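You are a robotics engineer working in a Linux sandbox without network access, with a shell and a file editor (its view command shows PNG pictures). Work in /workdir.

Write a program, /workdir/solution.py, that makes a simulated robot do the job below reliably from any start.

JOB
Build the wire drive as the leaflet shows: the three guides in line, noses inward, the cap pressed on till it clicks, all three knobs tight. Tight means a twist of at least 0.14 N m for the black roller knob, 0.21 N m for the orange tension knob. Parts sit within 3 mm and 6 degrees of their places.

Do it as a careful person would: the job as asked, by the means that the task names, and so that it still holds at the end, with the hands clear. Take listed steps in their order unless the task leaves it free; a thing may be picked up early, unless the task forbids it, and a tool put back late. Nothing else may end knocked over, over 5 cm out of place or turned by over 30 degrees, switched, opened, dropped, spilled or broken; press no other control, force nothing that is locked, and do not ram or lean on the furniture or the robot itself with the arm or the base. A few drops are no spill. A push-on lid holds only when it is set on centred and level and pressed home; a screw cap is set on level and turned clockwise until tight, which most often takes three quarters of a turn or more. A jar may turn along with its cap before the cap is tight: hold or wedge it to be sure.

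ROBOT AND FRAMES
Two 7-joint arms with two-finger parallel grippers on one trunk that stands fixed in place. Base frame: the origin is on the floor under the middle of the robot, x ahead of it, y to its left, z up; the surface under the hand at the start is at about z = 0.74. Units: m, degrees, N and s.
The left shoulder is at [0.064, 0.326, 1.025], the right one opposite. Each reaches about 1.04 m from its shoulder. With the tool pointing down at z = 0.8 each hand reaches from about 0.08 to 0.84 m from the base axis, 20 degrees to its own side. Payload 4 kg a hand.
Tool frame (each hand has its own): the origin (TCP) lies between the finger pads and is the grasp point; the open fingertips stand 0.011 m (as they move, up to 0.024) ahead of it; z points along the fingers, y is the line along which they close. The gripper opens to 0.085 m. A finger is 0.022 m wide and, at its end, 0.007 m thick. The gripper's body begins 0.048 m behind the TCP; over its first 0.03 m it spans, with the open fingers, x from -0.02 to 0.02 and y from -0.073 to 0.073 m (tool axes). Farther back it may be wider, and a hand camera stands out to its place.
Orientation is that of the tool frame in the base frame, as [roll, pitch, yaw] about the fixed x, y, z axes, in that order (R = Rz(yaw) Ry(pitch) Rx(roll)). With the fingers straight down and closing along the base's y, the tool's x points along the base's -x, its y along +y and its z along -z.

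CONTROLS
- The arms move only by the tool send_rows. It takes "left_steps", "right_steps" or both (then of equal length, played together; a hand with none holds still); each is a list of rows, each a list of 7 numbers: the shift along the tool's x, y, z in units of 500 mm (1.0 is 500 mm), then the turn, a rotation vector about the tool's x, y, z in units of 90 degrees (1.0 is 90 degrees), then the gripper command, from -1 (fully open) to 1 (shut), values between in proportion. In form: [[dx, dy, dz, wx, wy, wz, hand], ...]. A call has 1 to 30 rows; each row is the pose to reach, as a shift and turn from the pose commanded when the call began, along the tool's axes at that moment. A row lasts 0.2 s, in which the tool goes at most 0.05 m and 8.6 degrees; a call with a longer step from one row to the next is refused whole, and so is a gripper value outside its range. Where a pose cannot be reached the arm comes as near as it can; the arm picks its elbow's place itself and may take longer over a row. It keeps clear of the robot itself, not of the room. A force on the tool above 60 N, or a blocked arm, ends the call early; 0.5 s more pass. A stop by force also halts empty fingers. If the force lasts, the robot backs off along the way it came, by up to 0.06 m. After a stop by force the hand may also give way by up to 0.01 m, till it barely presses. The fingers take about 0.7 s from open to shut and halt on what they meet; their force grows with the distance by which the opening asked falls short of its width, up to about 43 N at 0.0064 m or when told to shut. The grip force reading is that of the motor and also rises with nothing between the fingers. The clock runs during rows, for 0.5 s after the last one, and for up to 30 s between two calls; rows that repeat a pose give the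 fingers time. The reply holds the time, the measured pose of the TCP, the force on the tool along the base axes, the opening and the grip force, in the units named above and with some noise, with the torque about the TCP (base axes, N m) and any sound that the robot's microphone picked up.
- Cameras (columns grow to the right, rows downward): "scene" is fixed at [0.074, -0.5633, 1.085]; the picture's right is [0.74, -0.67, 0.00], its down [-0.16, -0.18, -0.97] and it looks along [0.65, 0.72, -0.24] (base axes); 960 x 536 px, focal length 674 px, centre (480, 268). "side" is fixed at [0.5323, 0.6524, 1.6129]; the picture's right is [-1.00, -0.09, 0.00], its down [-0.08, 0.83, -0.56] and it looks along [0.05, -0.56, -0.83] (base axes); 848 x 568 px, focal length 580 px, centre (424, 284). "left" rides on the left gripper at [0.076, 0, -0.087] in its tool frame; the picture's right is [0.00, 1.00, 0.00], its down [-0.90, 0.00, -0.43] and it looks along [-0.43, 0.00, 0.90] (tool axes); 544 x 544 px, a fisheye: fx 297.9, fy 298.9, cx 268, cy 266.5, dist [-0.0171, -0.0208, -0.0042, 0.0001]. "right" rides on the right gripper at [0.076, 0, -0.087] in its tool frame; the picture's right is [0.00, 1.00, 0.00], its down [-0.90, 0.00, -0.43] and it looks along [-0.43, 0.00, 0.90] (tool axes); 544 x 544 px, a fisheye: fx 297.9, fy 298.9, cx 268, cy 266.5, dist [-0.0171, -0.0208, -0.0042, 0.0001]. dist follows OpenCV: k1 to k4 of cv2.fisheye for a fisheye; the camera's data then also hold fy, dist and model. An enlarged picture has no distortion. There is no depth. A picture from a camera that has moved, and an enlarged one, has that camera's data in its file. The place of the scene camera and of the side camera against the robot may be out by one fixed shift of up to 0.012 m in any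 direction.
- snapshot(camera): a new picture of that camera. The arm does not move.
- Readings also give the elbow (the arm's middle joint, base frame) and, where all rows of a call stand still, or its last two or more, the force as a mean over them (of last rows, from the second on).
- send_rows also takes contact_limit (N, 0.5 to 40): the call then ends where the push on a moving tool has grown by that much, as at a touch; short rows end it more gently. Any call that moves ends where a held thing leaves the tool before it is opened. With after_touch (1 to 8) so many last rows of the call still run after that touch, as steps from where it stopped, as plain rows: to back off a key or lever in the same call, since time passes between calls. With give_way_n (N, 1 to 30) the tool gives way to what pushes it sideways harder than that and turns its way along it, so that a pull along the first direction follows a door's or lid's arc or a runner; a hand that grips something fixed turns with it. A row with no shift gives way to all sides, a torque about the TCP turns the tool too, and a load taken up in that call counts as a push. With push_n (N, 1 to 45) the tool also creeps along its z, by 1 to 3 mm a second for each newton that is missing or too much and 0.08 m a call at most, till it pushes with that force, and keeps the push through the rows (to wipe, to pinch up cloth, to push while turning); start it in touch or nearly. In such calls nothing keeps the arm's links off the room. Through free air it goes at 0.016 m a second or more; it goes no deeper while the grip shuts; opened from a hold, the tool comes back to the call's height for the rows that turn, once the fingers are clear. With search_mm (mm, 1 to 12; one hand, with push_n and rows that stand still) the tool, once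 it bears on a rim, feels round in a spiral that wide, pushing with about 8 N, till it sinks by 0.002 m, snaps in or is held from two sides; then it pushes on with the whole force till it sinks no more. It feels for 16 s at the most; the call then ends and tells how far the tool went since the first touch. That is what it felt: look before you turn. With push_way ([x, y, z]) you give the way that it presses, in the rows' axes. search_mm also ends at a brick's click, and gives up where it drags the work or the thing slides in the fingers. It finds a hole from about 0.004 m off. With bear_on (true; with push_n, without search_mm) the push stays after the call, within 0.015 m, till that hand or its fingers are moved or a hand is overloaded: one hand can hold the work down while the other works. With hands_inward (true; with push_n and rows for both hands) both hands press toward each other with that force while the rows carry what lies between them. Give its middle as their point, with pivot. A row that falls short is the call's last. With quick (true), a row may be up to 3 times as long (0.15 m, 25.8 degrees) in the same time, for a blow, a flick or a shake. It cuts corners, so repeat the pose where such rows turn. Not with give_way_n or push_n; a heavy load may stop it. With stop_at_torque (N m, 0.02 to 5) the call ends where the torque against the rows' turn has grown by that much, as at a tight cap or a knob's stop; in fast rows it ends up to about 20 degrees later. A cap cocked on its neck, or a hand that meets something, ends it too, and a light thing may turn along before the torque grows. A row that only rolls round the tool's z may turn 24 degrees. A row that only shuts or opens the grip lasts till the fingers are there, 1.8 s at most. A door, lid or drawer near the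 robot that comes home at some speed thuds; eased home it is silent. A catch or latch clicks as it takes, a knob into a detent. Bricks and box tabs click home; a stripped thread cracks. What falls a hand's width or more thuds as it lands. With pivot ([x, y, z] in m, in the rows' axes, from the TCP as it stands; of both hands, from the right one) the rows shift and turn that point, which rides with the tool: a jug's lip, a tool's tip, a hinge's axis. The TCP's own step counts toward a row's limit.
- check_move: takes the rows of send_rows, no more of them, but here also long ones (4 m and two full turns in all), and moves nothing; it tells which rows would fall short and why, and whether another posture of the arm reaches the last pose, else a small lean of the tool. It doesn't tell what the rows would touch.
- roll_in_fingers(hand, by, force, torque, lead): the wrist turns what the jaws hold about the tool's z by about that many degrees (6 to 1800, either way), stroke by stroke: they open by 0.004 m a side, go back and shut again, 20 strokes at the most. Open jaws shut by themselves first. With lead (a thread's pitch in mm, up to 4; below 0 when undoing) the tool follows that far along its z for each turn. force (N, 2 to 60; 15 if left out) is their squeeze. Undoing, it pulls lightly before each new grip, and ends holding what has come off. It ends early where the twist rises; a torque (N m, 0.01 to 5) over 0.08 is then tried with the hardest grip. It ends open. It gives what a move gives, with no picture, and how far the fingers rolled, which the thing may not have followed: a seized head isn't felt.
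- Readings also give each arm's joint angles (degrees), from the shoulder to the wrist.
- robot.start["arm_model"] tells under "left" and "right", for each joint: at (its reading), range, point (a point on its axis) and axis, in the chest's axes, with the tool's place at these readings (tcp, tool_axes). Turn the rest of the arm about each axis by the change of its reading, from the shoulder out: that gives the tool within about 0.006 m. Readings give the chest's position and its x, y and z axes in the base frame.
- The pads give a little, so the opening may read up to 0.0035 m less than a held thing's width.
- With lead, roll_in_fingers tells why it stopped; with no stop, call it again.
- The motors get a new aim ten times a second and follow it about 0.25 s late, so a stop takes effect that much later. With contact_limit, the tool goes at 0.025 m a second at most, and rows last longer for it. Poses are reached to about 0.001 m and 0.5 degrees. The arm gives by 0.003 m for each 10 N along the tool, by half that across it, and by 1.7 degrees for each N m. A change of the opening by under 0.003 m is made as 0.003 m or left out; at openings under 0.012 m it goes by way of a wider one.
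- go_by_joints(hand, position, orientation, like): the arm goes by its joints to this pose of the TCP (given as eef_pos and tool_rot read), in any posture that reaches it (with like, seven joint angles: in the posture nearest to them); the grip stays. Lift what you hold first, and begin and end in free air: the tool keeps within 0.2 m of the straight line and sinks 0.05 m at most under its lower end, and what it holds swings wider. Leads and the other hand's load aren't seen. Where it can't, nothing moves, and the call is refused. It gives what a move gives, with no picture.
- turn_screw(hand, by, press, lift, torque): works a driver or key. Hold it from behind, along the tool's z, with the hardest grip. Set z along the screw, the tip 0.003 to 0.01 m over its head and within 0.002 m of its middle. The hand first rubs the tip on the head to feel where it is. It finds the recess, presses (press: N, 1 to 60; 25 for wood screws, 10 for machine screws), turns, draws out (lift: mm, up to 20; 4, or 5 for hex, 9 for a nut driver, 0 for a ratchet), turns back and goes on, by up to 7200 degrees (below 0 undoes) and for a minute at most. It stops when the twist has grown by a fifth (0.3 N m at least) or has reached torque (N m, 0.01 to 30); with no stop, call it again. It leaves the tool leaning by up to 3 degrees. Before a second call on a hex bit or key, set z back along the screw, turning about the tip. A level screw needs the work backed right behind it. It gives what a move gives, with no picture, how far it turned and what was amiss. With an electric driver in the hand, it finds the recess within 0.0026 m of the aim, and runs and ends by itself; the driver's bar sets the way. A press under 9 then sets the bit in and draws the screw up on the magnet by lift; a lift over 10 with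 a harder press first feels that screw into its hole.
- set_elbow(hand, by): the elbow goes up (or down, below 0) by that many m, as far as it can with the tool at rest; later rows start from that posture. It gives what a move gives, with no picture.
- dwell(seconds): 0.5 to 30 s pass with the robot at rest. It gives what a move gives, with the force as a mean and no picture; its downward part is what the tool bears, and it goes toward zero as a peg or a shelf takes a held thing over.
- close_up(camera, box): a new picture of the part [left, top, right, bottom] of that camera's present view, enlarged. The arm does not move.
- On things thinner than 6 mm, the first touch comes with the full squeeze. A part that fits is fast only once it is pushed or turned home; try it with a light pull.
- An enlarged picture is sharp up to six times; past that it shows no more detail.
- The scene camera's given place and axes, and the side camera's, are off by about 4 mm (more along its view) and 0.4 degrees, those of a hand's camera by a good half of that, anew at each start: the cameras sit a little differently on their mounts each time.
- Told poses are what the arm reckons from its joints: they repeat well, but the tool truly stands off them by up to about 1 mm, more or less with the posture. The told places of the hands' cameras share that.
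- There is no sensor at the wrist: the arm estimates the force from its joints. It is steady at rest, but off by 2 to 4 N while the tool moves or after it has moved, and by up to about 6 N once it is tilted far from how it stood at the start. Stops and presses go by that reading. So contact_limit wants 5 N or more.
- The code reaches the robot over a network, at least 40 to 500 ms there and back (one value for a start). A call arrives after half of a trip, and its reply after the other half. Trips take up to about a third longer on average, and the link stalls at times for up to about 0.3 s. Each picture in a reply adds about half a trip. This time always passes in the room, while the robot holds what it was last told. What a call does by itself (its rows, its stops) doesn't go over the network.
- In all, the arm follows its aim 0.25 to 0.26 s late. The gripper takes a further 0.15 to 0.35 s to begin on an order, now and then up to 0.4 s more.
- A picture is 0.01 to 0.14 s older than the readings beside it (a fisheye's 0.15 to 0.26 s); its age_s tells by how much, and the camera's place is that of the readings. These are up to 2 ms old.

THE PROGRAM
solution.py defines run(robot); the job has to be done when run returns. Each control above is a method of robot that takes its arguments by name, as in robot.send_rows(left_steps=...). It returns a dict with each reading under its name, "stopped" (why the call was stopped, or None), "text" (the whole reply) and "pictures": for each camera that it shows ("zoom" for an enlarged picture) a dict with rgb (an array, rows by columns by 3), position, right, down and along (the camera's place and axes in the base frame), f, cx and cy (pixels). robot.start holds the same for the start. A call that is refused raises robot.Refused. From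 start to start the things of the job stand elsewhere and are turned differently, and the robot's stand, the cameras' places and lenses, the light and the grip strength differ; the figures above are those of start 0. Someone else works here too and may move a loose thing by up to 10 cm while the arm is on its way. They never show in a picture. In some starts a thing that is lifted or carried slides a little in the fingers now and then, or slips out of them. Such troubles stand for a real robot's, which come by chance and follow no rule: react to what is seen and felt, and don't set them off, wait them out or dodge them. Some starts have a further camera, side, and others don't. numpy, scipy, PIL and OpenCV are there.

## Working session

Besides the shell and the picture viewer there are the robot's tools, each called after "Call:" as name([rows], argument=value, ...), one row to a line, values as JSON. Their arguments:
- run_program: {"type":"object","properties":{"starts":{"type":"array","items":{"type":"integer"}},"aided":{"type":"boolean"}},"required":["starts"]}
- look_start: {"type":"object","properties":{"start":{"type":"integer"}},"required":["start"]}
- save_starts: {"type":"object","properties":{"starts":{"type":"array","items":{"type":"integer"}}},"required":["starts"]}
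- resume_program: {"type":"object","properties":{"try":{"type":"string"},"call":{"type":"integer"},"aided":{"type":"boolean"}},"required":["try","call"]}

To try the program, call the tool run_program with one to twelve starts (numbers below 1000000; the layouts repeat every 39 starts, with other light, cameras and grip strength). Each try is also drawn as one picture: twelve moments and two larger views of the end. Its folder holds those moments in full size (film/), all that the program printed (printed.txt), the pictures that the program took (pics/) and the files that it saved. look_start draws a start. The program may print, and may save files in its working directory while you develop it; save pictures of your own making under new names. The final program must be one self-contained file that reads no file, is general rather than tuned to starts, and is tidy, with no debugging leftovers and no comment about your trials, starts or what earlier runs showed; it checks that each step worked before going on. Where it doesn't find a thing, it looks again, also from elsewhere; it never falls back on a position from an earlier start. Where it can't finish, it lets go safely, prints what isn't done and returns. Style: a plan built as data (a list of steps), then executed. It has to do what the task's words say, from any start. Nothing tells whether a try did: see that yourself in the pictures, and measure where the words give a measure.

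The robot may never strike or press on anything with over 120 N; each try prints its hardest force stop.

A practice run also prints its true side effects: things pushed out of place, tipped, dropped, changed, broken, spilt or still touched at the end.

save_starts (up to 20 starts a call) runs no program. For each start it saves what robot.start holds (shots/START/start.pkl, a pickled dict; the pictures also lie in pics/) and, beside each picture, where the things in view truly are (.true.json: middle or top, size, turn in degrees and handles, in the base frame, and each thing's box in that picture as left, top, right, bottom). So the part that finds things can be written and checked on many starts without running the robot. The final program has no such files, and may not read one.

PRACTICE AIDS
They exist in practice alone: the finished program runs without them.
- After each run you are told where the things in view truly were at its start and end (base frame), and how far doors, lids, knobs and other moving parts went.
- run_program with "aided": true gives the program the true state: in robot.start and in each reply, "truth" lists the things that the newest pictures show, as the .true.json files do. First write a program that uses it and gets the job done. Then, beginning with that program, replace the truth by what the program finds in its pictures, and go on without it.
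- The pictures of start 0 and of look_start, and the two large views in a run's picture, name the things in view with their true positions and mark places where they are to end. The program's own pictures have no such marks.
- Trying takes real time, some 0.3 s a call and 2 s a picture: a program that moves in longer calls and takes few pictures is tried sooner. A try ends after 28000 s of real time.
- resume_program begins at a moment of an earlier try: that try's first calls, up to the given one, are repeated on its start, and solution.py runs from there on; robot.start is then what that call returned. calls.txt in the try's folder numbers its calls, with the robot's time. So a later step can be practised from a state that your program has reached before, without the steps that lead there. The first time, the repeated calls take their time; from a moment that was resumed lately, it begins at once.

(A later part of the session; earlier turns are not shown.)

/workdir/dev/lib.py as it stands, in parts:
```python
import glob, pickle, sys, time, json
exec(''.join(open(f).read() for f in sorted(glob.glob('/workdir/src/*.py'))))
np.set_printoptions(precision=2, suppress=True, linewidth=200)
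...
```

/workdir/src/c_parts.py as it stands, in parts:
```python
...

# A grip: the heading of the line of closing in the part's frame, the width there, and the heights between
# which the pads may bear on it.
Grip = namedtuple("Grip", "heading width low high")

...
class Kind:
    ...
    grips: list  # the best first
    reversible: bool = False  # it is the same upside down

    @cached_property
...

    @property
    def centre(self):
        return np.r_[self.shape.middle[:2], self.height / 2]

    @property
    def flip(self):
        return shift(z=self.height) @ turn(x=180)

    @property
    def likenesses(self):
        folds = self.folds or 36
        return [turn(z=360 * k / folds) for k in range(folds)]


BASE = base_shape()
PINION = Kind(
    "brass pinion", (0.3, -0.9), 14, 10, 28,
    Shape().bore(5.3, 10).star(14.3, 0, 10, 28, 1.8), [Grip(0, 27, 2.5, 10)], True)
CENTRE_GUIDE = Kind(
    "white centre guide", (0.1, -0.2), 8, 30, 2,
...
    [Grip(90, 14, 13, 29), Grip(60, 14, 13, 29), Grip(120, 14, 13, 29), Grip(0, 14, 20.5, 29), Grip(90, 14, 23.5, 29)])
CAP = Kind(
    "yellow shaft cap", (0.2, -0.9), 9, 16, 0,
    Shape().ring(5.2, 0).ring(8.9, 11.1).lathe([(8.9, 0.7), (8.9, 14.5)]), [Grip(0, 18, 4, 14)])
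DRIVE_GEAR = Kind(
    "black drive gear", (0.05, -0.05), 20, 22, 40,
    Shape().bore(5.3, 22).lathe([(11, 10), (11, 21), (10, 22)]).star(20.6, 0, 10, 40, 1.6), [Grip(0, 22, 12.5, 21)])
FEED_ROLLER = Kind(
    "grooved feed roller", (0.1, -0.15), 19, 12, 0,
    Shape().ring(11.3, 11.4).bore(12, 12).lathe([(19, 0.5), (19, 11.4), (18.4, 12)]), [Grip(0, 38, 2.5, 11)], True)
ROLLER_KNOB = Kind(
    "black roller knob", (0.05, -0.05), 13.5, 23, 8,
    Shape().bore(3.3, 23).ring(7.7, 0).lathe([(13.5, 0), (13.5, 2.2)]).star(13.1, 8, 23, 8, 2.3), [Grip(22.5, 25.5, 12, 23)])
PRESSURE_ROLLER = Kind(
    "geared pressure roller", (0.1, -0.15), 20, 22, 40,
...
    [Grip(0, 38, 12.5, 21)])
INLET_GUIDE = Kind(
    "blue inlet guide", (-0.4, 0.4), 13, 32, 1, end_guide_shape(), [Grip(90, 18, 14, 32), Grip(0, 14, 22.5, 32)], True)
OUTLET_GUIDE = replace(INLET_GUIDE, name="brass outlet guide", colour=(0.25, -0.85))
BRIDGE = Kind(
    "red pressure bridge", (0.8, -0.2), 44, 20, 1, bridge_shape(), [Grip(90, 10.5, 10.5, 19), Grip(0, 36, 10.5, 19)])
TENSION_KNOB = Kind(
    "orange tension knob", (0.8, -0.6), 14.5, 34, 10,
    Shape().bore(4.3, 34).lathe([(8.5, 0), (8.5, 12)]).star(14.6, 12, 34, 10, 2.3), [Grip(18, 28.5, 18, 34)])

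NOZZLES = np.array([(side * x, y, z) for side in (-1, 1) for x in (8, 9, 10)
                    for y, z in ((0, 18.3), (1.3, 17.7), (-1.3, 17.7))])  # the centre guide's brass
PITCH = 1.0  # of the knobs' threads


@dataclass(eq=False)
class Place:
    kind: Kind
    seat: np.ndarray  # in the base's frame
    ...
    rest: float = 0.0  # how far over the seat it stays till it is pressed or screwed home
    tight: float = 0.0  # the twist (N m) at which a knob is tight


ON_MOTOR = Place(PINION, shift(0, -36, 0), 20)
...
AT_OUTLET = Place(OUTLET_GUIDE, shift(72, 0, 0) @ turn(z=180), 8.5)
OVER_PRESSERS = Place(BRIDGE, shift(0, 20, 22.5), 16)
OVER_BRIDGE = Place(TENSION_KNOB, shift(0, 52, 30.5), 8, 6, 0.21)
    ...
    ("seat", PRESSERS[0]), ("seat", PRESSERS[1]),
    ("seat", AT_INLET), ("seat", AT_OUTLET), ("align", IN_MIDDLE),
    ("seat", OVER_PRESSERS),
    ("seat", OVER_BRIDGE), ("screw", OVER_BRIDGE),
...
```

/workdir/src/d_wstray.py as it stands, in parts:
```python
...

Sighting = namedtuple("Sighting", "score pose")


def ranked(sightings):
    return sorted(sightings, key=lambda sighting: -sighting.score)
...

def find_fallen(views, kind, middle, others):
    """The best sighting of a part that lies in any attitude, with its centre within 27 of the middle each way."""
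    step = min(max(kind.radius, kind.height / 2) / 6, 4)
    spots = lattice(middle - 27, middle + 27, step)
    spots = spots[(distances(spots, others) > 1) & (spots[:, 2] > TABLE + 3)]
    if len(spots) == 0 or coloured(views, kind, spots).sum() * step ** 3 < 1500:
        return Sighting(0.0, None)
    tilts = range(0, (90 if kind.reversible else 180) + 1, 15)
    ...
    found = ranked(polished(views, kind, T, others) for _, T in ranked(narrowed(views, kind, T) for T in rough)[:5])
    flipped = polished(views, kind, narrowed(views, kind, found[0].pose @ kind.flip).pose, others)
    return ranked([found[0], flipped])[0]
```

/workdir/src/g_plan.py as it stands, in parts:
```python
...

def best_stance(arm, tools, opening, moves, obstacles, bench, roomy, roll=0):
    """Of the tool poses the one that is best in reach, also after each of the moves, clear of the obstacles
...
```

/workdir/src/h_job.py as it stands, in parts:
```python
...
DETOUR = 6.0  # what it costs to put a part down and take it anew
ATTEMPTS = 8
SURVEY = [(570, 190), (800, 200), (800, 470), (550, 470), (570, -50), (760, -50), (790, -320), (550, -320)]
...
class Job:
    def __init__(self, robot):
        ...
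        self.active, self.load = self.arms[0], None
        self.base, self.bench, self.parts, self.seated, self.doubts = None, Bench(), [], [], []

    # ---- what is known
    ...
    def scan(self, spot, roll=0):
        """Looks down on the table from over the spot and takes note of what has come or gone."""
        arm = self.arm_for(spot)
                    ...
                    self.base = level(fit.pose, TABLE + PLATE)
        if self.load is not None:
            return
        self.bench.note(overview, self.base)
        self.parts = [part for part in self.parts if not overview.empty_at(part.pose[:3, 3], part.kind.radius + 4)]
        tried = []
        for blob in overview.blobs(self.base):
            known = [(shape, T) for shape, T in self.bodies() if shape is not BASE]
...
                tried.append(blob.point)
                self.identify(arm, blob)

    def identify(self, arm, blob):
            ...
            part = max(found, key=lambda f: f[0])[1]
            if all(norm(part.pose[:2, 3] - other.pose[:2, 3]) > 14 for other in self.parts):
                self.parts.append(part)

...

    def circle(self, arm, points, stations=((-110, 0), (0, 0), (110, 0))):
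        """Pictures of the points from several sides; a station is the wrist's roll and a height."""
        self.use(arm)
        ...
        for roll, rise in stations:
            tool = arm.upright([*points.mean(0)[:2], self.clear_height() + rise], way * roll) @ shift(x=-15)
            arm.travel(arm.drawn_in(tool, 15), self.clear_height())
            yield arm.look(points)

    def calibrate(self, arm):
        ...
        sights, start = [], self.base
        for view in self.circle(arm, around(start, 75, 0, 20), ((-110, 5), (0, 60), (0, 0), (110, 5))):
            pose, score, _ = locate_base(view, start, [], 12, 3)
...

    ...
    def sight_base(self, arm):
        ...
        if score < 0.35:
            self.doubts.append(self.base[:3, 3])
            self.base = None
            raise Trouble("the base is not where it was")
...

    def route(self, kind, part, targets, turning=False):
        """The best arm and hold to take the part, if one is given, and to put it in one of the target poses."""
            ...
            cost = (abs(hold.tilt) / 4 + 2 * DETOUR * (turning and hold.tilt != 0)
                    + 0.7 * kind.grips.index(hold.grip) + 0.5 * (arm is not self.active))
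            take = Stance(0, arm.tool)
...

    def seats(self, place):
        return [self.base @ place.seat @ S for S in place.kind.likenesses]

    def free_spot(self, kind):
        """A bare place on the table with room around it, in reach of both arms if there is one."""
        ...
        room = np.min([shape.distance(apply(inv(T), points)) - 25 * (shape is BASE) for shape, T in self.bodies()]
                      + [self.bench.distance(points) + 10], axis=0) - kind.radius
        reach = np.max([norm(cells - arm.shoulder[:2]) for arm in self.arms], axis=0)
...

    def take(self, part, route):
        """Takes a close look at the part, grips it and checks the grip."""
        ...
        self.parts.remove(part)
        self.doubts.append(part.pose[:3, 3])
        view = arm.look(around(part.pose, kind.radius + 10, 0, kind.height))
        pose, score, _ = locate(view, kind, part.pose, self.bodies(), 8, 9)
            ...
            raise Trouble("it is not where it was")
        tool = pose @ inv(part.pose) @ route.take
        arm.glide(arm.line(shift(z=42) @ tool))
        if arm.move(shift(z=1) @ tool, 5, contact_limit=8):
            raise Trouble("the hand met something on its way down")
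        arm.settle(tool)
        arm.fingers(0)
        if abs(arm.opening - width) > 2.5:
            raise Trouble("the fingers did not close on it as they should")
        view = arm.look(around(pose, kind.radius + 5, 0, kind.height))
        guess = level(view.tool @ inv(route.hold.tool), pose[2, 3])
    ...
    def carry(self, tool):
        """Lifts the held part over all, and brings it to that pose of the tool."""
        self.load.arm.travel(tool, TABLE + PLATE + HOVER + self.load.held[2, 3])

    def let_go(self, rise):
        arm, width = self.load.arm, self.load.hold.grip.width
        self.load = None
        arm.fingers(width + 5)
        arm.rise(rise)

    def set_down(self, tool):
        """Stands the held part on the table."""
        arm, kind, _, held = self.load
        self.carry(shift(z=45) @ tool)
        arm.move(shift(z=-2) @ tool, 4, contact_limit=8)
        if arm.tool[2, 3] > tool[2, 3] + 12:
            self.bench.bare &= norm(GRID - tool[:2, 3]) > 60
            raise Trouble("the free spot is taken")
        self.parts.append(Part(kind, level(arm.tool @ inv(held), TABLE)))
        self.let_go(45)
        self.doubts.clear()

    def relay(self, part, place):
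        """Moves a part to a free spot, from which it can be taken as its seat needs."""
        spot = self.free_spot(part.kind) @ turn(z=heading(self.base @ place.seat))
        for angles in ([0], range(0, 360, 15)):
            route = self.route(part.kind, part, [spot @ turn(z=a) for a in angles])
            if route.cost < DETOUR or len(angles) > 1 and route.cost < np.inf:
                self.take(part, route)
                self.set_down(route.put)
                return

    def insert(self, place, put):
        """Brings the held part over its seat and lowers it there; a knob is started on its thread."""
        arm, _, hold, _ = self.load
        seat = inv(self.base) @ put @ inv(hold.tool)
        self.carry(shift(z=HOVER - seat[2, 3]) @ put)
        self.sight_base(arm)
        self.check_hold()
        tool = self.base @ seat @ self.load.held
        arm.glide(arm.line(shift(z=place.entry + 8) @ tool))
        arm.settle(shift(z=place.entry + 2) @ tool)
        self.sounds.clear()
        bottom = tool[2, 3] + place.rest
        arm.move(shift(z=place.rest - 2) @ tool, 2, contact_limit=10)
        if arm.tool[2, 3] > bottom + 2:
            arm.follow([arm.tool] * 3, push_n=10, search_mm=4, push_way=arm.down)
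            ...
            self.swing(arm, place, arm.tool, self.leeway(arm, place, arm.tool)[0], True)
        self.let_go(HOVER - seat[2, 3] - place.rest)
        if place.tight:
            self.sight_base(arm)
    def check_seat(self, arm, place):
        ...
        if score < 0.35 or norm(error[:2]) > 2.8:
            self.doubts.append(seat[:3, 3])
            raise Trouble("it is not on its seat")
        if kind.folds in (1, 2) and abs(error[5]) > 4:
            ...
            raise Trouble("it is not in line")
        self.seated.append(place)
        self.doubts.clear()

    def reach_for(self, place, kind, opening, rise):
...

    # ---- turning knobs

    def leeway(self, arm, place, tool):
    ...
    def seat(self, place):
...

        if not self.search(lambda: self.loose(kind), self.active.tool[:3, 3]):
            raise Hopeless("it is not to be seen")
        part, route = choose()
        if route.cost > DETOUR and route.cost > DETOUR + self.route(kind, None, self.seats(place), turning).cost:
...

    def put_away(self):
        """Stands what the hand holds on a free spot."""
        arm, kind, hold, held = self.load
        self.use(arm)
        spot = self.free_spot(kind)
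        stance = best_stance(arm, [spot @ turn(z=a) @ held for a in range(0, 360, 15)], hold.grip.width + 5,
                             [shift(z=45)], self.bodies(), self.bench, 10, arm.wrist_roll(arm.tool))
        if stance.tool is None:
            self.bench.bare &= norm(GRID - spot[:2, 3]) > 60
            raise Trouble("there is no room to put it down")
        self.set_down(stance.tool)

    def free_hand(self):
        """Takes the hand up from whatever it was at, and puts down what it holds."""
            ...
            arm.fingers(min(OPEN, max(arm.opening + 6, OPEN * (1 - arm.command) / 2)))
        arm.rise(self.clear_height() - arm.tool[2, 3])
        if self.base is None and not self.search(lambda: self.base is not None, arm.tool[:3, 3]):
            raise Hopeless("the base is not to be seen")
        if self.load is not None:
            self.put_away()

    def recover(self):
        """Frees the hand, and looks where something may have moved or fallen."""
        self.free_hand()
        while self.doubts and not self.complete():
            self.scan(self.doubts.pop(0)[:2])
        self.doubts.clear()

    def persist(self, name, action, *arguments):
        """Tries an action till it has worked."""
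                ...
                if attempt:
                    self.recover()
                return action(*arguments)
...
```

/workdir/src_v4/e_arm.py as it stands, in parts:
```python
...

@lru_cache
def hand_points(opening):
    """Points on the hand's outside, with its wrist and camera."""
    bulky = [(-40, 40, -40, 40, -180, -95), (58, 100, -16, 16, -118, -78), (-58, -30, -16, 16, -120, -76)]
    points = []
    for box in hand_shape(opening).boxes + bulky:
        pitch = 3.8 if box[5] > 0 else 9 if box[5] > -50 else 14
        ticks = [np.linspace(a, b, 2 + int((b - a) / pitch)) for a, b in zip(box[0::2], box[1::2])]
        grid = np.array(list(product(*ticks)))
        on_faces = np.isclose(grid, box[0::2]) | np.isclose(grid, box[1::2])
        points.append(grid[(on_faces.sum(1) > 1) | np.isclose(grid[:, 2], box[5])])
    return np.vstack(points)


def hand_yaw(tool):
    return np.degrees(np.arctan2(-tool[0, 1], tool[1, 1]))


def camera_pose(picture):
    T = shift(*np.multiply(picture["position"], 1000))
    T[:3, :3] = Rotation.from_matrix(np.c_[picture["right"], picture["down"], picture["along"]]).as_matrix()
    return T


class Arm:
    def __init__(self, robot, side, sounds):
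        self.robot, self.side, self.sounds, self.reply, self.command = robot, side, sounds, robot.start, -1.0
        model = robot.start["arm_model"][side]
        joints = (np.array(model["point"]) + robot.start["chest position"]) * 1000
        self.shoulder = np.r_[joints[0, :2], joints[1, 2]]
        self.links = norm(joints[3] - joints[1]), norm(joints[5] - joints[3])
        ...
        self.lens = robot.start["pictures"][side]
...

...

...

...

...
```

```bash
cd /workdir && python3 - <<'E'
def edit(p, *pairs):
    p='/workdir/src/'+p; s=open(p).read()
    for a,b in pairs:
        assert s.count(a)==1, (p, a, s.count(a))
        s=s.replace(a,b)
    open(p,'w').write(s)

edit('c_parts.py',
('''# A grip: the heading of the line of closing in the part's frame, the width there, and the heights between
# which the pads may bear on it.
Grip = namedtuple("Grip", "heading width low high")''','''# A grip: the heading of the line of closing in the part's frame, the width there, the heights between which
# the pads may bear on it, and its place.
Grip = namedtuple("Grip", "heading width low high x y", defaults=(0, 0))'''),
('''    reversible: bool = False  # it is the same upside down
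''','''    spare_grips: list  # further ones, for a part that has fallen
    reversible: bool = False  # it is the same upside down
'''))
s=open('/workdir/src/c_parts.py').read()
a=s.index('PINION = Kind('); b=s.index('NOZZLES =')
s=s[:a]+'''PINION = Kind(
    "brass pinion", (0.3, -0.9), 14, 10, 28,
    Shape().bore(5.3, 10).star(14.3, 0, 10, 28, 1.8),
    [Grip(0, 27, 2.5, 10)], [Grip(0, 27, 0, 7.5)], reversible=True)
CENTRE_GUIDE = Kind(
    "white centre guide", (0.1, -0.2), 8, 30, 2,
    Shape().ring(3.5, 0).lathe([(7, 0), (7, 29.3)]).rod([(2, 7), (2, 10.4)], 16.3).rod([(2, -7), (2, -10.4)], 16.3),
    [Grip(90, 14, 13, 29), Grip(60, 14, 13, 29), Grip(120, 14, 13, 29), Grip(0, 14, 20.5, 29), Grip(90, 14, 23.5, 29)],
    [Grip(a, 14, *band) for a in range(0, 180, 15) for band in ((0, 12), (20.5, 29))])
CAP = Kind(
    "yellow shaft cap", (0.2, -0.9), 9, 16, 0,
    Shape().ring(5.2, 0).ring(8.9, 11.1).lathe([(8.9, 0.7), (8.9, 14.5)]),
    [Grip(0, 18, 4, 14)], [Grip(0, 18, 0, 10)])
DRIVE_GEAR = Kind(
    "black drive gear", (0.05, -0.05), 20, 22, 40,
    Shape().bore(5.3, 22).lathe([(11, 10), (11, 21), (10, 22)]).star(20.6, 0, 10, 40, 1.6),
    [Grip(0, 22, 12.5, 21)], [Grip(0, 40, 0, 10)])
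FEED_ROLLER = Kind(
    "grooved feed roller", (0.1, -0.15), 19, 12, 0,
    Shape().ring(11.3, 11.4).bore(12, 12).lathe([(19, 0.5), (19, 11.4), (18.4, 12)]),
    [Grip(0, 38, 2.5, 11)], [Grip(0, 38, 1, 9.5)], reversible=True)
ROLLER_KNOB = Kind(
    "black roller knob", (0.05, -0.05), 13.5, 23, 8,
    Shape().bore(3.3, 23).ring(7.7, 0).lathe([(13.5, 0), (13.5, 2.2)]).star(13.1, 8, 23, 8, 2.3),
    [Grip(22.5, 25.5, 12, 23)], [Grip(0, 26.5, 8, 18), Grip(22.5, 26.5, 8, 18)])
PRESSURE_ROLLER = Kind(
    "geared pressure roller", (0.1, -0.15), 20, 22, 40,
    Shape().bore(4.3, 21.4).ring(5, 22).lathe([(19, 10), (19, 21.4), (18.4, 22)]).star(20.7, 0, 10, 40, 1.5),
    [Grip(0, 38, 12.5, 21)], [Grip(0, 40, 0, 10)])
INLET_GUIDE = Kind(
    "blue inlet guide", (-0.4, 0.4), 13, 32, 1, end_guide_shape(),
    [Grip(90, 18, 14, 32), Grip(0, 14, 22.5, 32)], [Grip(90, 18, 0, 18), Grip(0, 14, 0, 9.5)], reversible=True)
OUTLET_GUIDE = replace(INLET_GUIDE, name="brass outlet guide", colour=(0.25, -0.85))
BRIDGE = Kind(
    "red pressure bridge", (0.8, -0.2), 44, 20, 1, bridge_shape(),
    [Grip(90, 10.5, 10.5, 19), Grip(0, 36, 10.5, 19)],
    [Grip(0, 24, 0, 8, 0, 28), Grip(0, 24, 0, 8, 0, 37), Grip(90, 22, 0, 8, -30, 0), Grip(90, 22, 0, 8, 30, 0)])
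TENSION_KNOB = Kind(
    "orange tension knob", (0.8, -0.6), 14.5, 34, 10,
    Shape().bore(4.3, 34).lathe([(8.5, 0), (8.5, 12)]).star(14.6, 12, 34, 10, 2.3),
    [Grip(18, 28.5, 18, 34)], [Grip(0, 28.5, 12, 26), Grip(18, 28.5, 12, 26), Grip(0, 17, 0, 9)])

'''+s[b:]
s=s.replace('''    tight: float = 0.0  # the twist (N m) at which a knob is tight
''','''    tight: float = 0.0  # the twist (N m) at which a knob is tight
    covers: "Place" = None  # a part that cannot be set right any more once this one is on
''').replace('shift(0, 20, 22.5), 16)','shift(0, 20, 22.5), 16, covers=IN_MIDDLE)').replace(''' ("seat", AT_OUTLET), ("align", IN_MIDDLE),
    ("seat", OVER_PRESSERS),''',''' ("seat", AT_OUTLET),
    ("seat", OVER_PRESSERS),''')
open('/workdir/src/c_parts.py','w').write(s)

edit('d_wstray.py',
('''def find_fallen(views, kind, middle, others):
    """The best sighting of a part that lies in any attitude, with its centre within 27 of the middle each way."""
''','''def find_fallen(views, kind, middle, others, hints):
    """The best sighting of a part that lies in any attitude in the tile with that middle; hints are likely poses."""
'''),
('''    spots = lattice(middle - 27, middle + 27, step)
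    spots = spots[(distances(spots, others) > 1) & (spots[:, 2] > TABLE + 3)]
''','''    spots = lattice(middle - TILE, middle + TILE, step)
    spots = spots[(distances(spots, [body for body in others if body[0] is not BASE]) > 1) & (spots[:, 2] > TABLE + 3)]
'''),
('''    flipped = polished(views, kind, narrowed(views, kind, found[0].pose @ kind.flip).pose, others)
    return ranked([found[0], flipped])[0]
''','''    hints = [T for T in hints if abs(T[:2, 3] - middle[:2]).max() < TILE]
    hints.append(narrowed(views, kind, found[0].pose @ kind.flip).pose)
    return ranked(found + [polished(views, kind, T, others) for T in hints])[0]
'''),
('''Sighting = namedtuple("Sighting", "score pose")
''','''Sighting = namedtuple("Sighting", "score pose")
TILE = 27.0  # half the side of the cubes that are searched
OVER_PLATE = list(product((-72, -24, 24, 72), (-46, 2, 50), (30,)))
'''))

edit('e_arm.py',
('''(-58, -30, -16, 16, -120, -76)]
''','''(-58, -30, -16, 16, -120, -76),
             (-45, 45, -45, 45, -360, -180)]
'''),
('''def hand_yaw(tool):''','''def slant(tool):
    return 180 - lean(tool)


def hand_yaw(tool):'''),
('''    def wrist_roll(self, tool):
        """About the last joint's angle: 0 with the camera away from the shoulder, at its ends toward it."""
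        return wrap(hand_yaw(tool) - self.azimuth(tool) + 180)
''','''    def posture(self, tool):
        """The joint angles for that pose with the elbow up. The last is 0 with the camera away from the shoulder."""
        d, (a, b) = self.to_wrist(tool), self.links
        elbow = np.arccos(np.clip((d @ d - a * a - b * b) / (2 * a * b), -1, 1))
        rise = np.arctan2(norm(d[:2]), d[2]) - np.arctan2(b * np.sin(elbow), a + b * np.cos(elbow))
        M = turn(y=-np.degrees(rise + elbow)) @ turn(z=-self.azimuth(tool)) @ tool
        wrist = np.arctan2(M[1, 2], M[0, 2]), np.arccos(np.clip(M[2, 2], -1, 1)), np.arctan2(M[2, 1], M[2, 0])
        return np.r_[self.azimuth(tool), np.degrees([rise, 0, elbow, *wrist])]

    def wrist_roll(self, tool):
        return self.posture(tool)[6]
'''),
('''        d, (a, b) = self.to_wrist(tool), self.links
        elbow = np.arccos(np.clip((d @ d - a * a - b * b) / (2 * a * b), -1, 1))
        rise = np.arctan2(norm(d[:2]), d[2]) - np.arctan2(b * np.sin(elbow), a + b * np.cos(elbow))
        rise, elbow = np.degrees([rise, elbow])
        like = [self.senses[0] * self.azimuth(tool), rise, 0, elbow, 0, 180 - rise - elbow,
                self.senses[1] * self.wrist_roll(tool)]
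        self.call("go_by_joints", hand=self.side, position=(tool[:3, 3] / 1000).tolist(), like=[*map(float, like)],
''','''        like = self.posture(tool) * (self.senses[0], 1, 1, 1, 1, 1, self.senses[1])
        self.call("go_by_joints", hand=self.side, position=(tool[:3, 3] / 1000).tolist(), like=like.tolist(),
'''))

s=open('/workdir/src/g_plan.py').read()
a=s.index('def best_stance')
s=s[:a]+'''@lru_cache
def wide_holds(kind):
    """Holds from all round for a part that has fallen, each with what speaks against it; the firmest first."""
    found, flips = [], (0, 180) if kind.folds == 1 else (0,)
    for grip, flip, tilt, depth, aside in product(kind.grips + kind.spare_grips, flips, range(-180, 180, 15),
                                                  (8, 4, 0), (0, -6, 6)):
        tip = fingertip(grip.width)
        tool = (shift(grip.x, grip.y, (grip.low + grip.high) / 2) @ turn(z=grip.heading + 90 + flip)
                @ DOWN @ turn(y=tilt) @ shift(x=aside, z=depth - tip))
        x, _, z = apply(inv(tool), [(grip.x, grip.y, z) for z in np.arange(grip.low, grip.high + 0.1)]).T
        bearing = np.sum((abs(x) < 9.5) & (z < tip - 1.5))
        if bearing >= 5 and kind.shape.distance(apply(tool, hand_points(grip.width + 4))).min() > 1:
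            found.append((max(0, 8 - bearing) / 2 + (8 - depth) / 8 + abs(aside) / 12, Hold(grip, tilt, tool)))
    return sorted(found, key=lambda f: f[0])


def rests(kind, grip):
    """How a held part can be put down, turned about the line of closing, and how far that is from standing."""
    for angle, cost in ((0, 0), (90, 20), (-90, 20), (180, 0 if kind.reversible else 40)):
        T = turn(z=grip.heading) @ turn(x=angle) @ turn(z=-grip.heading) @ shift(*-kind.centre)
        yield cost, shift(z=-apply(T, kind.shape.points)[:, 2].min()) @ T


def best_stance(arm, tools, opening, moves, obstacles, bench, roomy, roll=0):
    """Of the tool poses the one that is best in reach, also after each of the moves, clear of the obstacles
    by about roomy, and near that roll of the wrist."""
    points, best = hand_points(opening), Stance(np.inf, None)
    near = [(shape, T) for shape, T in obstacles if norm(T[:2, 3] - tools[0][:2, 3]) < 260 or shape is BASE]
    for tool in (tool for tool in tools if slant(tool) < 63):
        spare = min(arm.spare_reach(move @ tool) for move in [np.eye(4), *moves])
        *_, elbow, twist, bend, wrist = arm.posture(tool)
        cost = (max(0, 25 - spare) / 10 + max(0, abs(wrist) - 140) / 8 + abs(wrist - roll) / 200
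                + max(0, slant(tool) - 30) ** 2 / 300 + max(0, abs(twist) - 40) / 20 + max(0, 35 - bend) / 10)
        if spare > 5 and abs(wrist) < 165 and elbow < 138 and abs(twist) < 75 and 15 < bend < 110 and cost < best.cost:
            hand = apply(tool, points)
            room = distances(hand, near).min() if hand[:, 2].min() > TABLE + 2 else 0
            cost += 8 * max(0, 1 - room / roomy) ** 2 if room > 0.1 * roomy else np.inf
            cost += np.clip(10 - bench.distance(hand).min(), 0, 60) / 8
            best = min(best, Stance(cost, tool), key=lambda stance: stance.cost)
    return best


'''
open('/workdir/src/g_plan.py','w').write(s)

edit('h_job.py',
('ATTEMPTS = 8','ATTEMPTS = 12'),
('''        self.base, self.bench, self.parts, self.seated, self.doubts = None, Bench(), [], [], []
''','''        self.base, self.bench, self.parts, self.seated = None, Bench(), [], []
        self.doubts = []  # points near which a missing part may be
        self.failures = []  # the holds that did not get the present part, each with the point where it was sought
'''),
('''        """Looks down on the table from over the spot and takes note of what has come or gone."""''',
 '''        """Looks down on the table from over the spot, notes what has come or gone, and gives the new blobs."""'''),
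('''        if self.load is not None:
            return
        self.bench.note''','''        if self.load is not None:
            return []
        self.bench.note'''),
('''        tried = []
        for blob in overview.blobs(self.base):
            known = [(shape, T) for shape, T in self.bodies() if shape is not BASE]
            if distances(blob.point[None], known)[0] > 12 and all(norm(blob.point - p) > 12 for p in tried):
                tried.append(blob.point)
                self.identify(arm, blob)
''','''        new = []
        for blob in overview.blobs(self.base):
            known = [(shape, T) for shape, T in self.bodies() if shape is not BASE]
            if distances(blob.point[None], known)[0] > 12 and all(norm(blob.point - b.point) > 12 for b in new):
                new.append(blob)
                self.identify(arm, blob)
        return new
'''),
('''            if all(norm(part.pose[:2, 3] - other.pose[:2, 3]) > 14 for other in self.parts):''',
 '''            if part.kind in self.missing() and all(norm(gap(part.pose, p.pose)[:2]) > 14 for p in self.parts):'''),
('''    def circle(self, arm, points, stations=((-110, 0), (0, 0), (110, 0))):
        """Pictures of the points from several sides; a station is the wrist's roll and a height."""''',
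'''    def circle(self, arm, areas, stations=((-110, 0), (0, 0), (110, 0))):
        """Pictures of each area (a set of points) from several sides; a station is the wrist's roll and a height."""'''),
('''[*points.mean(0)[:2], self''','''[*np.vstack(areas).mean(0)[:2], self'''),
('''            yield arm.look(points)''','''            yield [arm.look(points) for points in areas]'''),
('''for view in self.circle(arm, around(start, 75, 0, 20),''','''for view, in self.circle(arm, [around(start, 75, 0, 20)],'''),
('''                    + 0.7 * kind.grips.index(hold.grip) + 0.5 * (arm is not self.active))''',
 '''                    + 0.7 * kind.grips.index(hold.grip) + 0.5 * (arm is not self.active) + self.mistrust(hold))'''),
('''    def route(self, kind''','''    def mistrust(self, hold):
        return sum(1 + 2 * (failed.tilt == hold.tilt) for failed, _ in self.failures if failed.grip == hold.grip)

    def route(self, kind'''),
('''    def seats(self, place):''','''    def landing(self, arm, kind, hold, spot, limit=np.inf):
        """The best stance in which to put a held part down on the spot: standing, if that can be."""
        best = Stance(limit, None)
        for cost, rest in rests(kind, hold.grip):
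            if cost < best.cost:
                stance = best_stance(arm, [spot @ turn(z=a) @ rest @ hold.tool for a in range(0, 360, 15)],
                                     hold.grip.width + 5, [shift(z=45)], self.bodies(), self.bench, 10)
                if cost + stance.cost < best.cost:
                    best = Stance(cost + stance.cost, stance.tool)
        return best

    def rescue_route(self, kind, pose):
        """The best arm and hold to take a part in any pose and to put it down nearer to standing."""
        best, spot = Route(np.inf), self.free_spot(45)
        for (cost, hold), arm in product(wide_holds(kind), self.arms):
            cost += self.mistrust(hold)
            if cost < best.cost:
                take = best_stance(arm, [pose @ S @ hold.tool for S in kind.likenesses], hold.grip.width + 7,
                                   [shift(z=50)], self.bodies(), self.bench, 4)
                if cost + take.cost < best.cost:
                    put = self.landing(arm, kind, hold, spot, best.cost - cost - take.cost)
                    if put.tool is not None:
                        best = Route(cost + take.cost + put.cost, arm, hold, take.tool, put.tool)
        return best

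    def seats(self, place):'''),
('''    def free_spot(self, kind):''','''    def free_spot(self, radius):'''),
('''axis=0) - kind.radius''','''axis=0) - radius'''),
('''self.free_spot(part.kind) @''','''self.free_spot(part.kind.radius) @'''),
('''        tool = pose @ inv(part.pose) @ route.take
        arm.glide(arm.line(shift(z=42) @ tool))
        if arm.move(shift(z=1) @ tool, 5, contact_limit=8):
            raise Trouble("the hand met something on its way down")
        arm.settle(tool)
        arm.fingers(0)
        if abs(arm.opening - width) > 2.5:
            raise Trouble("the fingers did not close on it as they should")
''','''        tool = pose @ inv(part.pose) @ route.take
        arm.glide(arm.line(shift(z=42) @ tool))
        self.grasp(arm, route.hold, tool, 2.5)
'''),
('''    def take(self, part, route):''','''    def grasp(self, arm, hold, tool, tolerance):
        """Feels its way to that pose and shuts the fingers; checks the width of what they hold."""
        self.failures.append((hold, apply(tool, (0, 0, fingertip(hold.grip.width)))))
        if arm.move(tool @ shift(z=-1), 5, contact_limit=8):
            raise Trouble("the hand met something on its way down")
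        arm.settle(tool)
        arm.fingers(0)
        if abs(arm.opening - hold.grip.width) > tolerance:
            raise Trouble("the fingers did not close on it as they should")
        self.failures.pop()

    def take(self, part, route):'''),
('''        self.load.arm.travel(tool, TABLE + PLATE + HOVER + self.load.held[2, 3])

    def let_go(self, rise):
        arm, width = self.load.arm, self.load.hold.grip.width
        self.load = None
        arm.fingers(width + 5)
        arm.rise(rise)

    def set_down(self, tool):
        """Stands the held part on the table."""
        arm, kind, _, held = self.load
        self.carry(shift(z=45) @ tool)
        arm.move(shift(z=-2) @ tool, 4, contact_limit=8)
        if arm.tool[2, 3] > tool[2, 3] + 12:
            self.bench.bare &= norm(GRID - tool[:2, 3]) > 60
            raise Trouble("the free spot is taken")
        self.parts.append(Part(kind, level(arm.tool @ inv(held), TABLE)))
        self.let_go(45)
        self.doubts.clear()
''','''        arm, kind, _, held = self.load
        below = max(T[2, 3] - apply(T @ inv(held), kind.shape.points)[:, 2].min() for T in (arm.tool, tool))
        arm.travel(tool, TABLE + PLATE + HOVER + below)

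    def let_go(self):
        arm, width = self.load.arm, self.load.hold.grip.width
        self.load = None
        arm.fingers(width + 5)

    def set_down(self, tool):
        """Puts the held part on the table, and gives its pose there."""
        arm, _, _, held = self.load
        self.carry(shift(z=45) @ tool)
        arm.move(shift(z=-2) @ tool, 4, contact_limit=8)
        if arm.tool[2, 3] > tool[2, 3] + 12:
            self.bench.bare &= norm(GRID - tool[:2, 3]) > 60
            raise Trouble("the free spot is taken")
        pose = arm.tool @ inv(held)
        self.doubts = [pose[:3, 3]]
        self.let_go()
        arm.glide(arm.line(arm.drawn_in(arm.tool @ shift(z=-45), 3), 10))
        return pose

    def put_away(self):
        """Puts what the hand holds on a free spot."""
        arm, kind, hold, held = self.load
        self.use(arm)
        spot = self.free_spot(45)
        stance = self.landing(arm, kind, hold._replace(tool=held), spot)
        if stance.tool is None:
            self.bench.bare &= norm(GRID - spot[:2, 3]) > 60
            raise Trouble("there is no room to put it down")
        self.set_down(stance.tool)
'''),
('''                self.set_down(route.put)
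                return
''','''                self.parts.append(Part(part.kind, level(self.set_down(route.put), TABLE)))
                return
'''),
('''        self.let_go(HOVER - seat[2, 3] - place.rest)
''','''        self.let_go()
        arm.rise(HOVER - seat[2, 3] - place.rest)
'''),
('''        self.seated.append(place)
        self.doubts.clear()
''','''        self.seated.append(place)
        self.doubts, self.failures = [], []
'''),
('''            self.doubts.append(seat[:3, 3])
''','''            self.doubts.insert(0, seat[:3, 3])
'''),
('''        self.doubts.append(part.pose[:3, 3])
''','''        self.doubts = [part.pose[:3, 3]]
'''),
('''            self.doubts.append(self.base[:3, 3])
''',''),
('''    # ---- turning knobs
''','''    # ---- parts that have gone missing

    def examine(self, kind, middles, hints):
        """The best sighting of a part in the tiles with those middles, from three sides."""
        areas = [around(shift(*middle), TILE + 0.7 * kind.radius, -15, 15) for middle in middles]
        views = zip(*self.circle(self.arm_for(np.mean(middles, 0)), areas))
        found = [find_fallen(seen, kind, middle, self.bodies(), hints) for seen, middle in zip(views, middles)]
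        return ranked(Sighting(score - 0.08 * sum(norm(p - apply(pose, kind.centre)) < 25 for _, p in self.failures), pose)
                      for score, pose in found)[0]

    def hunt(self, kind):
        """The pose of a missing part. The longer nothing better shows, the less clear a sighting may be."""
        near = self.doubts[0] if self.doubts else self.active.tool[:3, 3]
        plate_turn = 0 if norm(near[:2] - self.base[:2, 3]) < 160 else len(SURVEY)
        place = next(place for place in PLACES if place not in self.seated)
        best, examined = Sighting(0.0, None), []
        for n, (spot, roll) in enumerate([*((doubt[:2], 0) for doubt in self.doubts), *self.lookouts(near)]):
            blobs = self.scan(spot, roll)
            if kind not in self.missing():
                part = self.loose(kind)[-1]
                self.parts.remove(part)
                score, pose = self.examine(kind, [apply(part.pose, kind.centre)], [part.pose])
                return part.pose if score < 0.3 or lean(kind.righted(pose)) < 20 else pose
            for blob in sorted(blobs, key=lambda blob: norm(blob.point - near)):
                if (best.score < 0.55 and norm(blob.colour - kind.colour) < 0.6 and blob.area < 2 * kind.outline
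                        and self.bench.distance(blob.point[None])[0] > 0
                        and all(norm(blob.point - point) > 15 for point in examined)):
                    examined.append(blob.point)
                    best = ranked([best, self.examine(kind, [blob.point], [])])[0]
            if n == plate_turn and best.score < 0.55:
                hints = [self.base @ place.seat @ shift(z=place.rest)] if place.kind is kind else []
                best = ranked([best, self.examine(kind, apply(self.base, OVER_PLATE), hints)])[0]
            if best.score > max(0.3, 0.55 - 0.05 * n):
                return best.pose
        raise Hopeless(f"the {kind.name} is not to be seen")

    def rescue(self, kind, pose):
        """Takes a part that lies in any pose, and puts it on the table: standing, or at least nearer to that."""
        route = self.rescue_route(kind, pose)
        if route.arm is None:
            raise Hopeless(f"no hand can get at the {kind.name}")
        arm, self.doubts = route.arm, [pose[:3, 3]]
        self.use(arm)
        arm.fingers(route.hold.grip.width + 7, wait=False)
        arm.travel(route.take @ shift(z=-45), self.clear_height())
        self.grasp(arm, route.hold, route.take, 3.5)
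        self.load = Load(arm, kind, route.hold, route.hold.tool)
        if arm.move(shift(z=40) @ arm.tool, 4, contact_limit=15) and arm.opening > route.hold.grip.width - 3.5:
            self.let_go()
            self.failures.append((route.hold, pose[:3, 3]))
            raise Trouble("it is caught")
        self.set_down(route.put)

    def gather(self):
        """Finds the missing parts; one that has toppled or lies on the base is stood on the table."""
        for _ in range(ATTEMPTS):
            if not self.missing():
                return
            kind, place = self.missing()[0], next(place for place in PLACES if place not in self.seated)
            pose = kind.righted(self.hunt(kind))
            errors = np.array([gap(seat, pose) for seat in self.seats(place)])
            error = errors[norm(errors[:, 3:]).argmin()]
            if lean(pose) < 12 and pose[2, 3] < TABLE + 5:
                self.parts.append(Part(kind, level(pose, TABLE)))
            elif (kind is place.kind and norm(error[:2]) < 2.8 and error[2] < place.rest + 2.5 and lean(pose) < 8
                  and (kind.folds not in (1, 2) or abs(error[5]) < 4)):
                self.seated.append(place)
            else:
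                self.rescue(kind, pose)
        raise Hopeless(f"the {kind.name} cannot be made to stand")

    # ---- turning knobs
'''),
('''        if not self.search(lambda: self.loose(kind), self.active.tool[:3, 3]):
            raise Hopeless("it is not to be seen")
''','''        self.gather()
        if place in self.seated:
            return
        if place.covers:
            self.align(place.covers)
'''),
('''    def put_away(self):
        """Stands what the hand holds on a free spot."""
        arm, kind, hold, held = self.load
        self.use(arm)
        spot = self.free_spot(kind)
        stance = best_stance(arm, [spot @ turn(z=a) @ held for a in range(0, 360, 15)], hold.grip.width + 5,
                             [shift(z=45)], self.bodies(), self.bench, 10, arm.wrist_roll(arm.tool))
        if stance.tool is None:
            self.bench.bare &= norm(GRID - spot[:2, 3]) > 60
            raise Trouble("there is no room to put it down")
        self.set_down(stance.tool)

''',''),
('''        arm.rise(self.clear_height() - arm.tool[2, 3])
''','''        arm.rise(self.clear_height() - arm.tool[2, 3])
        if self.load is None:
            arm.straighten()
'''),
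('''    def recover(self):
        """Frees the hand, and looks where something may have moved or fallen."""
        self.free_hand()
        while self.doubts and not self.complete():
            self.scan(self.doubts.pop(0)[:2])
        self.doubts.clear()

''',''),
('''                    self.recover()''','''                    self.free_hand()'''),
)
edit('c_parts.py',
('''    @property
    def flip(self):
        return shift(z=self.height) @ turn(x=180)

''','''    @property
    def outline(self):
        """About the most that it covers of a picture, as an area."""
        return 4 * self.radius * max(self.radius, self.height)

    @property
    def flip(self):
        return shift(z=self.height) @ turn(x=180)

    def righted(self, pose):
        """Of the poses in which it looks the same, the more upright."""
        return pose @ self.flip if self.reversible and lean(pose) > 90 else pose

'''))
edit('d_wstray.py', ("return Sighting(0.0, None)","return Sighting(0.0, shift(*middle))"))
E
cat dev/t5.py
```

```text
exec(open('/workdir/dev/lib.py').read())
for n in map(int, sys.argv[1:]):
    job = Job(Fake(n)); job.bench.room += 100
    job.base = true_pose(TRUTH[n][0])
    job.parts = [Part(next(k for k in KINDS if k.name == t['name']), true_pose(t)) for t in TRUTH[n][1:] if any(k.name == t['name'] for k in KINDS)]
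    out = []
    for action, place in PLAN:
        kind = place.kind; turning = place.tight > 0
        if action != 'seat':
            k = replace(kind, grips=[Grip(0, 0, 16, 16)]) if action == 'press' else kind
            r = job.route(k, place, job.seats(place), turning)
            if r.cost > 5: out.append(f'{action} {r.cost:.1f} {r.hold and (r.hold.tilt, r.hold.grip.low)} {job.leeway(r.arm, place, r.put) if turning and r.arm else ""}')
            continue
        routes = [(p, job.route(kind, p, job.seats(place), turning)) for p in job.loose(kind)]
        part, r = min(routes, key=lambda r: r[1].cost)
        if r.cost > 7:
            put = job.route(kind, None, job.seats(place), turning)
            bodies = job.bodies(but=part)
            tk = min((abs(h.tilt) / 4 + best_stance(a, [part.pose @ S @ h.tool for S in kind.likenesses], h.grip.width + 14, [shift(z=45)], bodies, job.bench, 12).cost, h.tilt) for h in holds(kind) for a in job.arms)
            if put.cost > 5 or tk[0] > 6: out.append(f'{kind.name[-12:]} {part.pose[:2,3].round()} route {r.cost:.1f} put {put.cost:.1f}/{put.hold and put.hold.tilt} take {tk[0]:.1f}/{tk[1]}')
        job.parts.remove(part); job.seated.append(place)
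    print(n, len(TRUTH[n]), out, flush=True)
```

```bash
cd /workdir && export OMP_NUM_THREADS=1 OPENBLAS_NUM_THREADS=1; (timeout 550 python3 dev/t5.py 0 1 2 3 4 5 6 7 8 9 > /tmp/p1 2>&1 & timeout 550 python3 dev/t5.py 10 11 12 13 14 15 16 17 18 19 > /tmp/p2 2>&1; wait); cat /tmp/p1 /tmp/p2 | cut -c1-420; cat > /tmp/w.py <<'E'
exec(open('/workdir/dev/lib.py').read())
a = Arm(Fake(0), 'right', [])
for r in (-120, 0, 70):
    T = a.upright([600, -100, 850], r); print(a.posture(T), a.wrist_roll(T @ turn(y=30)), a.wrist_roll(T @ turn(y=-30)))
for k in KINDS:
    t = time.time(); h = wide_holds(k); print(k.name, len(h), sorted({x.tilt for _, x in h}), round(time.time() - t, 1))
E
python3 /tmp/w.py
```

```text
0 16 [' feed roller [893. 295.] route inf put 1.7/0 take inf/-30', 'tension knob [ 521. -233.] route 16.6 put 16.5/10 take 0.1/0', 'screw 16.5 (10, 18) [-60, 80]']
1 16 []
2 16 []
3 16 []
4 16 []
5 16 []
6 16 []
7 16 []
8 16 []
9 16 []
10 16 []
11 16 []
12 16 []
13 16 ['ssure roller [ 788. -160.] route 7.9 put 0.5/0 take 6.5/5']
14 16 []
15 16 []
16 16 []
17 16 []
18 16 []
19 16 []
[  23.07   47.49    0.     70.9     0.     61.61 -120.  ] -134.13543749766302 -77.24660110048475
[23.07 47.49  0.   70.9   0.   61.61  0.  ] -4.816553393539858e-15 1.818482159129574e-15
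[23.07 47.49  0.   70.9   0.   61.61 70.  ] 107.95093654004374 51.437047525857956
brass pinion 288 [-180, -165, -150, -135, -120, -105, -90, -75, -60, -45, -30, -15, 0, 15, 30, 45, 60, 75, 90, 105, 120, 135, 150, 165] 0.1
white centre guide 3787 [-180, -165, -150, -135, -120, -105, -90, -75, -60, -45, -30, -15, 0, 15, 30, 45, 60, 75, 90, 105, 120, 135, 150, 165] 1.5
yellow shaft cap 288 [-180, -165, -150, -135, -120, -105, -90, -75, -60, -45, -30, -15, 0, 15, 30, 45, 60, 75, 90, 105, 120, 135, 150, 165] 0.1
black drive gear 153 [-180, -165, -150, -135, -120, -105, -90, -75, -60, -45, -30, -15, 0, 15, 30, 45, 60, 75, 90, 105, 120, 135, 150, 165] 0.1
grooved feed roller 288 [-180, -165, -150, -135, -120, -105, -90, -75, -60, -45, -30, -15, 0, 15, 30, 45, 60, 75, 90, 105, 120, 135, 150, 165] 0.1
black roller knob 432 [-180, -165, -150, -135, -120, -105, -90, -75, -60, -45, -30, -15, 0, 15, 30, 45, 60, 75, 90, 105, 120, 135, 150, 165] 0.1
geared pressure roller 288 [-180, -165, -150, -135, -120, -105, -90, -75, -60, -45, -30, -15, 0, 15, 30, 45, 60, 75, 90, 105, 120, 135, 150, 165] 0.1
blue inlet guide 980 [-180, -165, -150, -135, -120, -105, -90, -75, -60, -45, -30, -15, 0, 15, 30, 45, 60, 75, 90, 105, 120, 135, 150, 165] 0.4
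brass outlet guide 980 [-180, -165, -150, -135, -120, -105, -90, -75, -60, -45, -30, -15, 0, 15, 30, 45, 60, 75, 90, 105, 120, 135, 150, 165] 0.4
red pressure bridge 787 [-180, -165, -150, -135, -120, -105, -90, -75, -60, -45, -30, -15, 0, 15, 30, 45, 60, 75, 90, 105, 120, 135, 150, 165] 0.5
orange tension knob 582 [-180, -165, -150, -135, -120, -105, -90, -75, -60, -45, -30, -15, 0, 15, 30, 45, 60, 75, 90, 105, 120, 135, 150, 165] 0.2
```

```bash
cd /workdir && cat > /tmp/w.py <<'E'
exec(open('/workdir/dev/lib.py').read())
a = Arm(Fake(0), 'left', []); kind = FEED_ROLLER
for h in holds(kind):
    tools = [shift(893, 295, 740) @ S @ h.tool for S in kind.likenesses]
    T = max(tools, key=lambda T: min(a.spare_reach(T), a.spare_reach(shift(z=45) @ T)))
    print(h.tilt, round(a.spare_reach(shift(z=45) @ T)), a.posture(T), round(apply(T, hand_points(52))[:, 2].min() - TABLE, 1), round(apply(T, hand_points(38))[:, 2].min() - TABLE, 1))
E
python3 /tmp/w.py; python3 -c "
exec(open('/workdir/dev/lib.py').read()); print(fingertip(38), fingertip(52), fingertip(14), fingertip(21), fingertip(85))"
```

```text
0 -104 [ -2.41  86.58   0.     0.     0.    93.42 -67.59] 4.6 2.5
-5 -74 [  -2.5    86.49    0.      0.      0.22   88.51 -177.51] 4.4 2.2
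5 -74 [-2.5  86.49  0.    0.    0.22 88.51  2.49] 4.4 2.2
-10 -44 [  -2.59   86.61    0.      0.      0.45   83.4  -177.4 ] 3.7 1.6
10 -44 [-2.59 86.61  0.    0.    0.45 83.4   2.6 ] 3.7 1.6
-15 -14 [  -2.69   86.96    0.      0.      0.71   78.05 -177.25] 2.7 0.6
15 -14 [-2.69 86.96  0.    0.    0.71 78.05  2.75] 2.7 0.6
-20 15 [  -2.8    76.54    0.     25.86    1.13   57.63 -176.76] 1.4 -0.6
20 15 [-2.8  76.54  0.   25.86  1.13 57.63  3.24] 1.4 -0.6
-30 69 [  -3.02   67.76    0.     51.33    2.93   30.97 -174.87] -0.1 -2.0
30 69 [-3.02 67.76  0.   51.33  2.93 30.97  5.13] -0.1 -2.0
22.64068287034044 20.49739770658057 24.18530246941387 23.9993019154684 10.88155723828666
```

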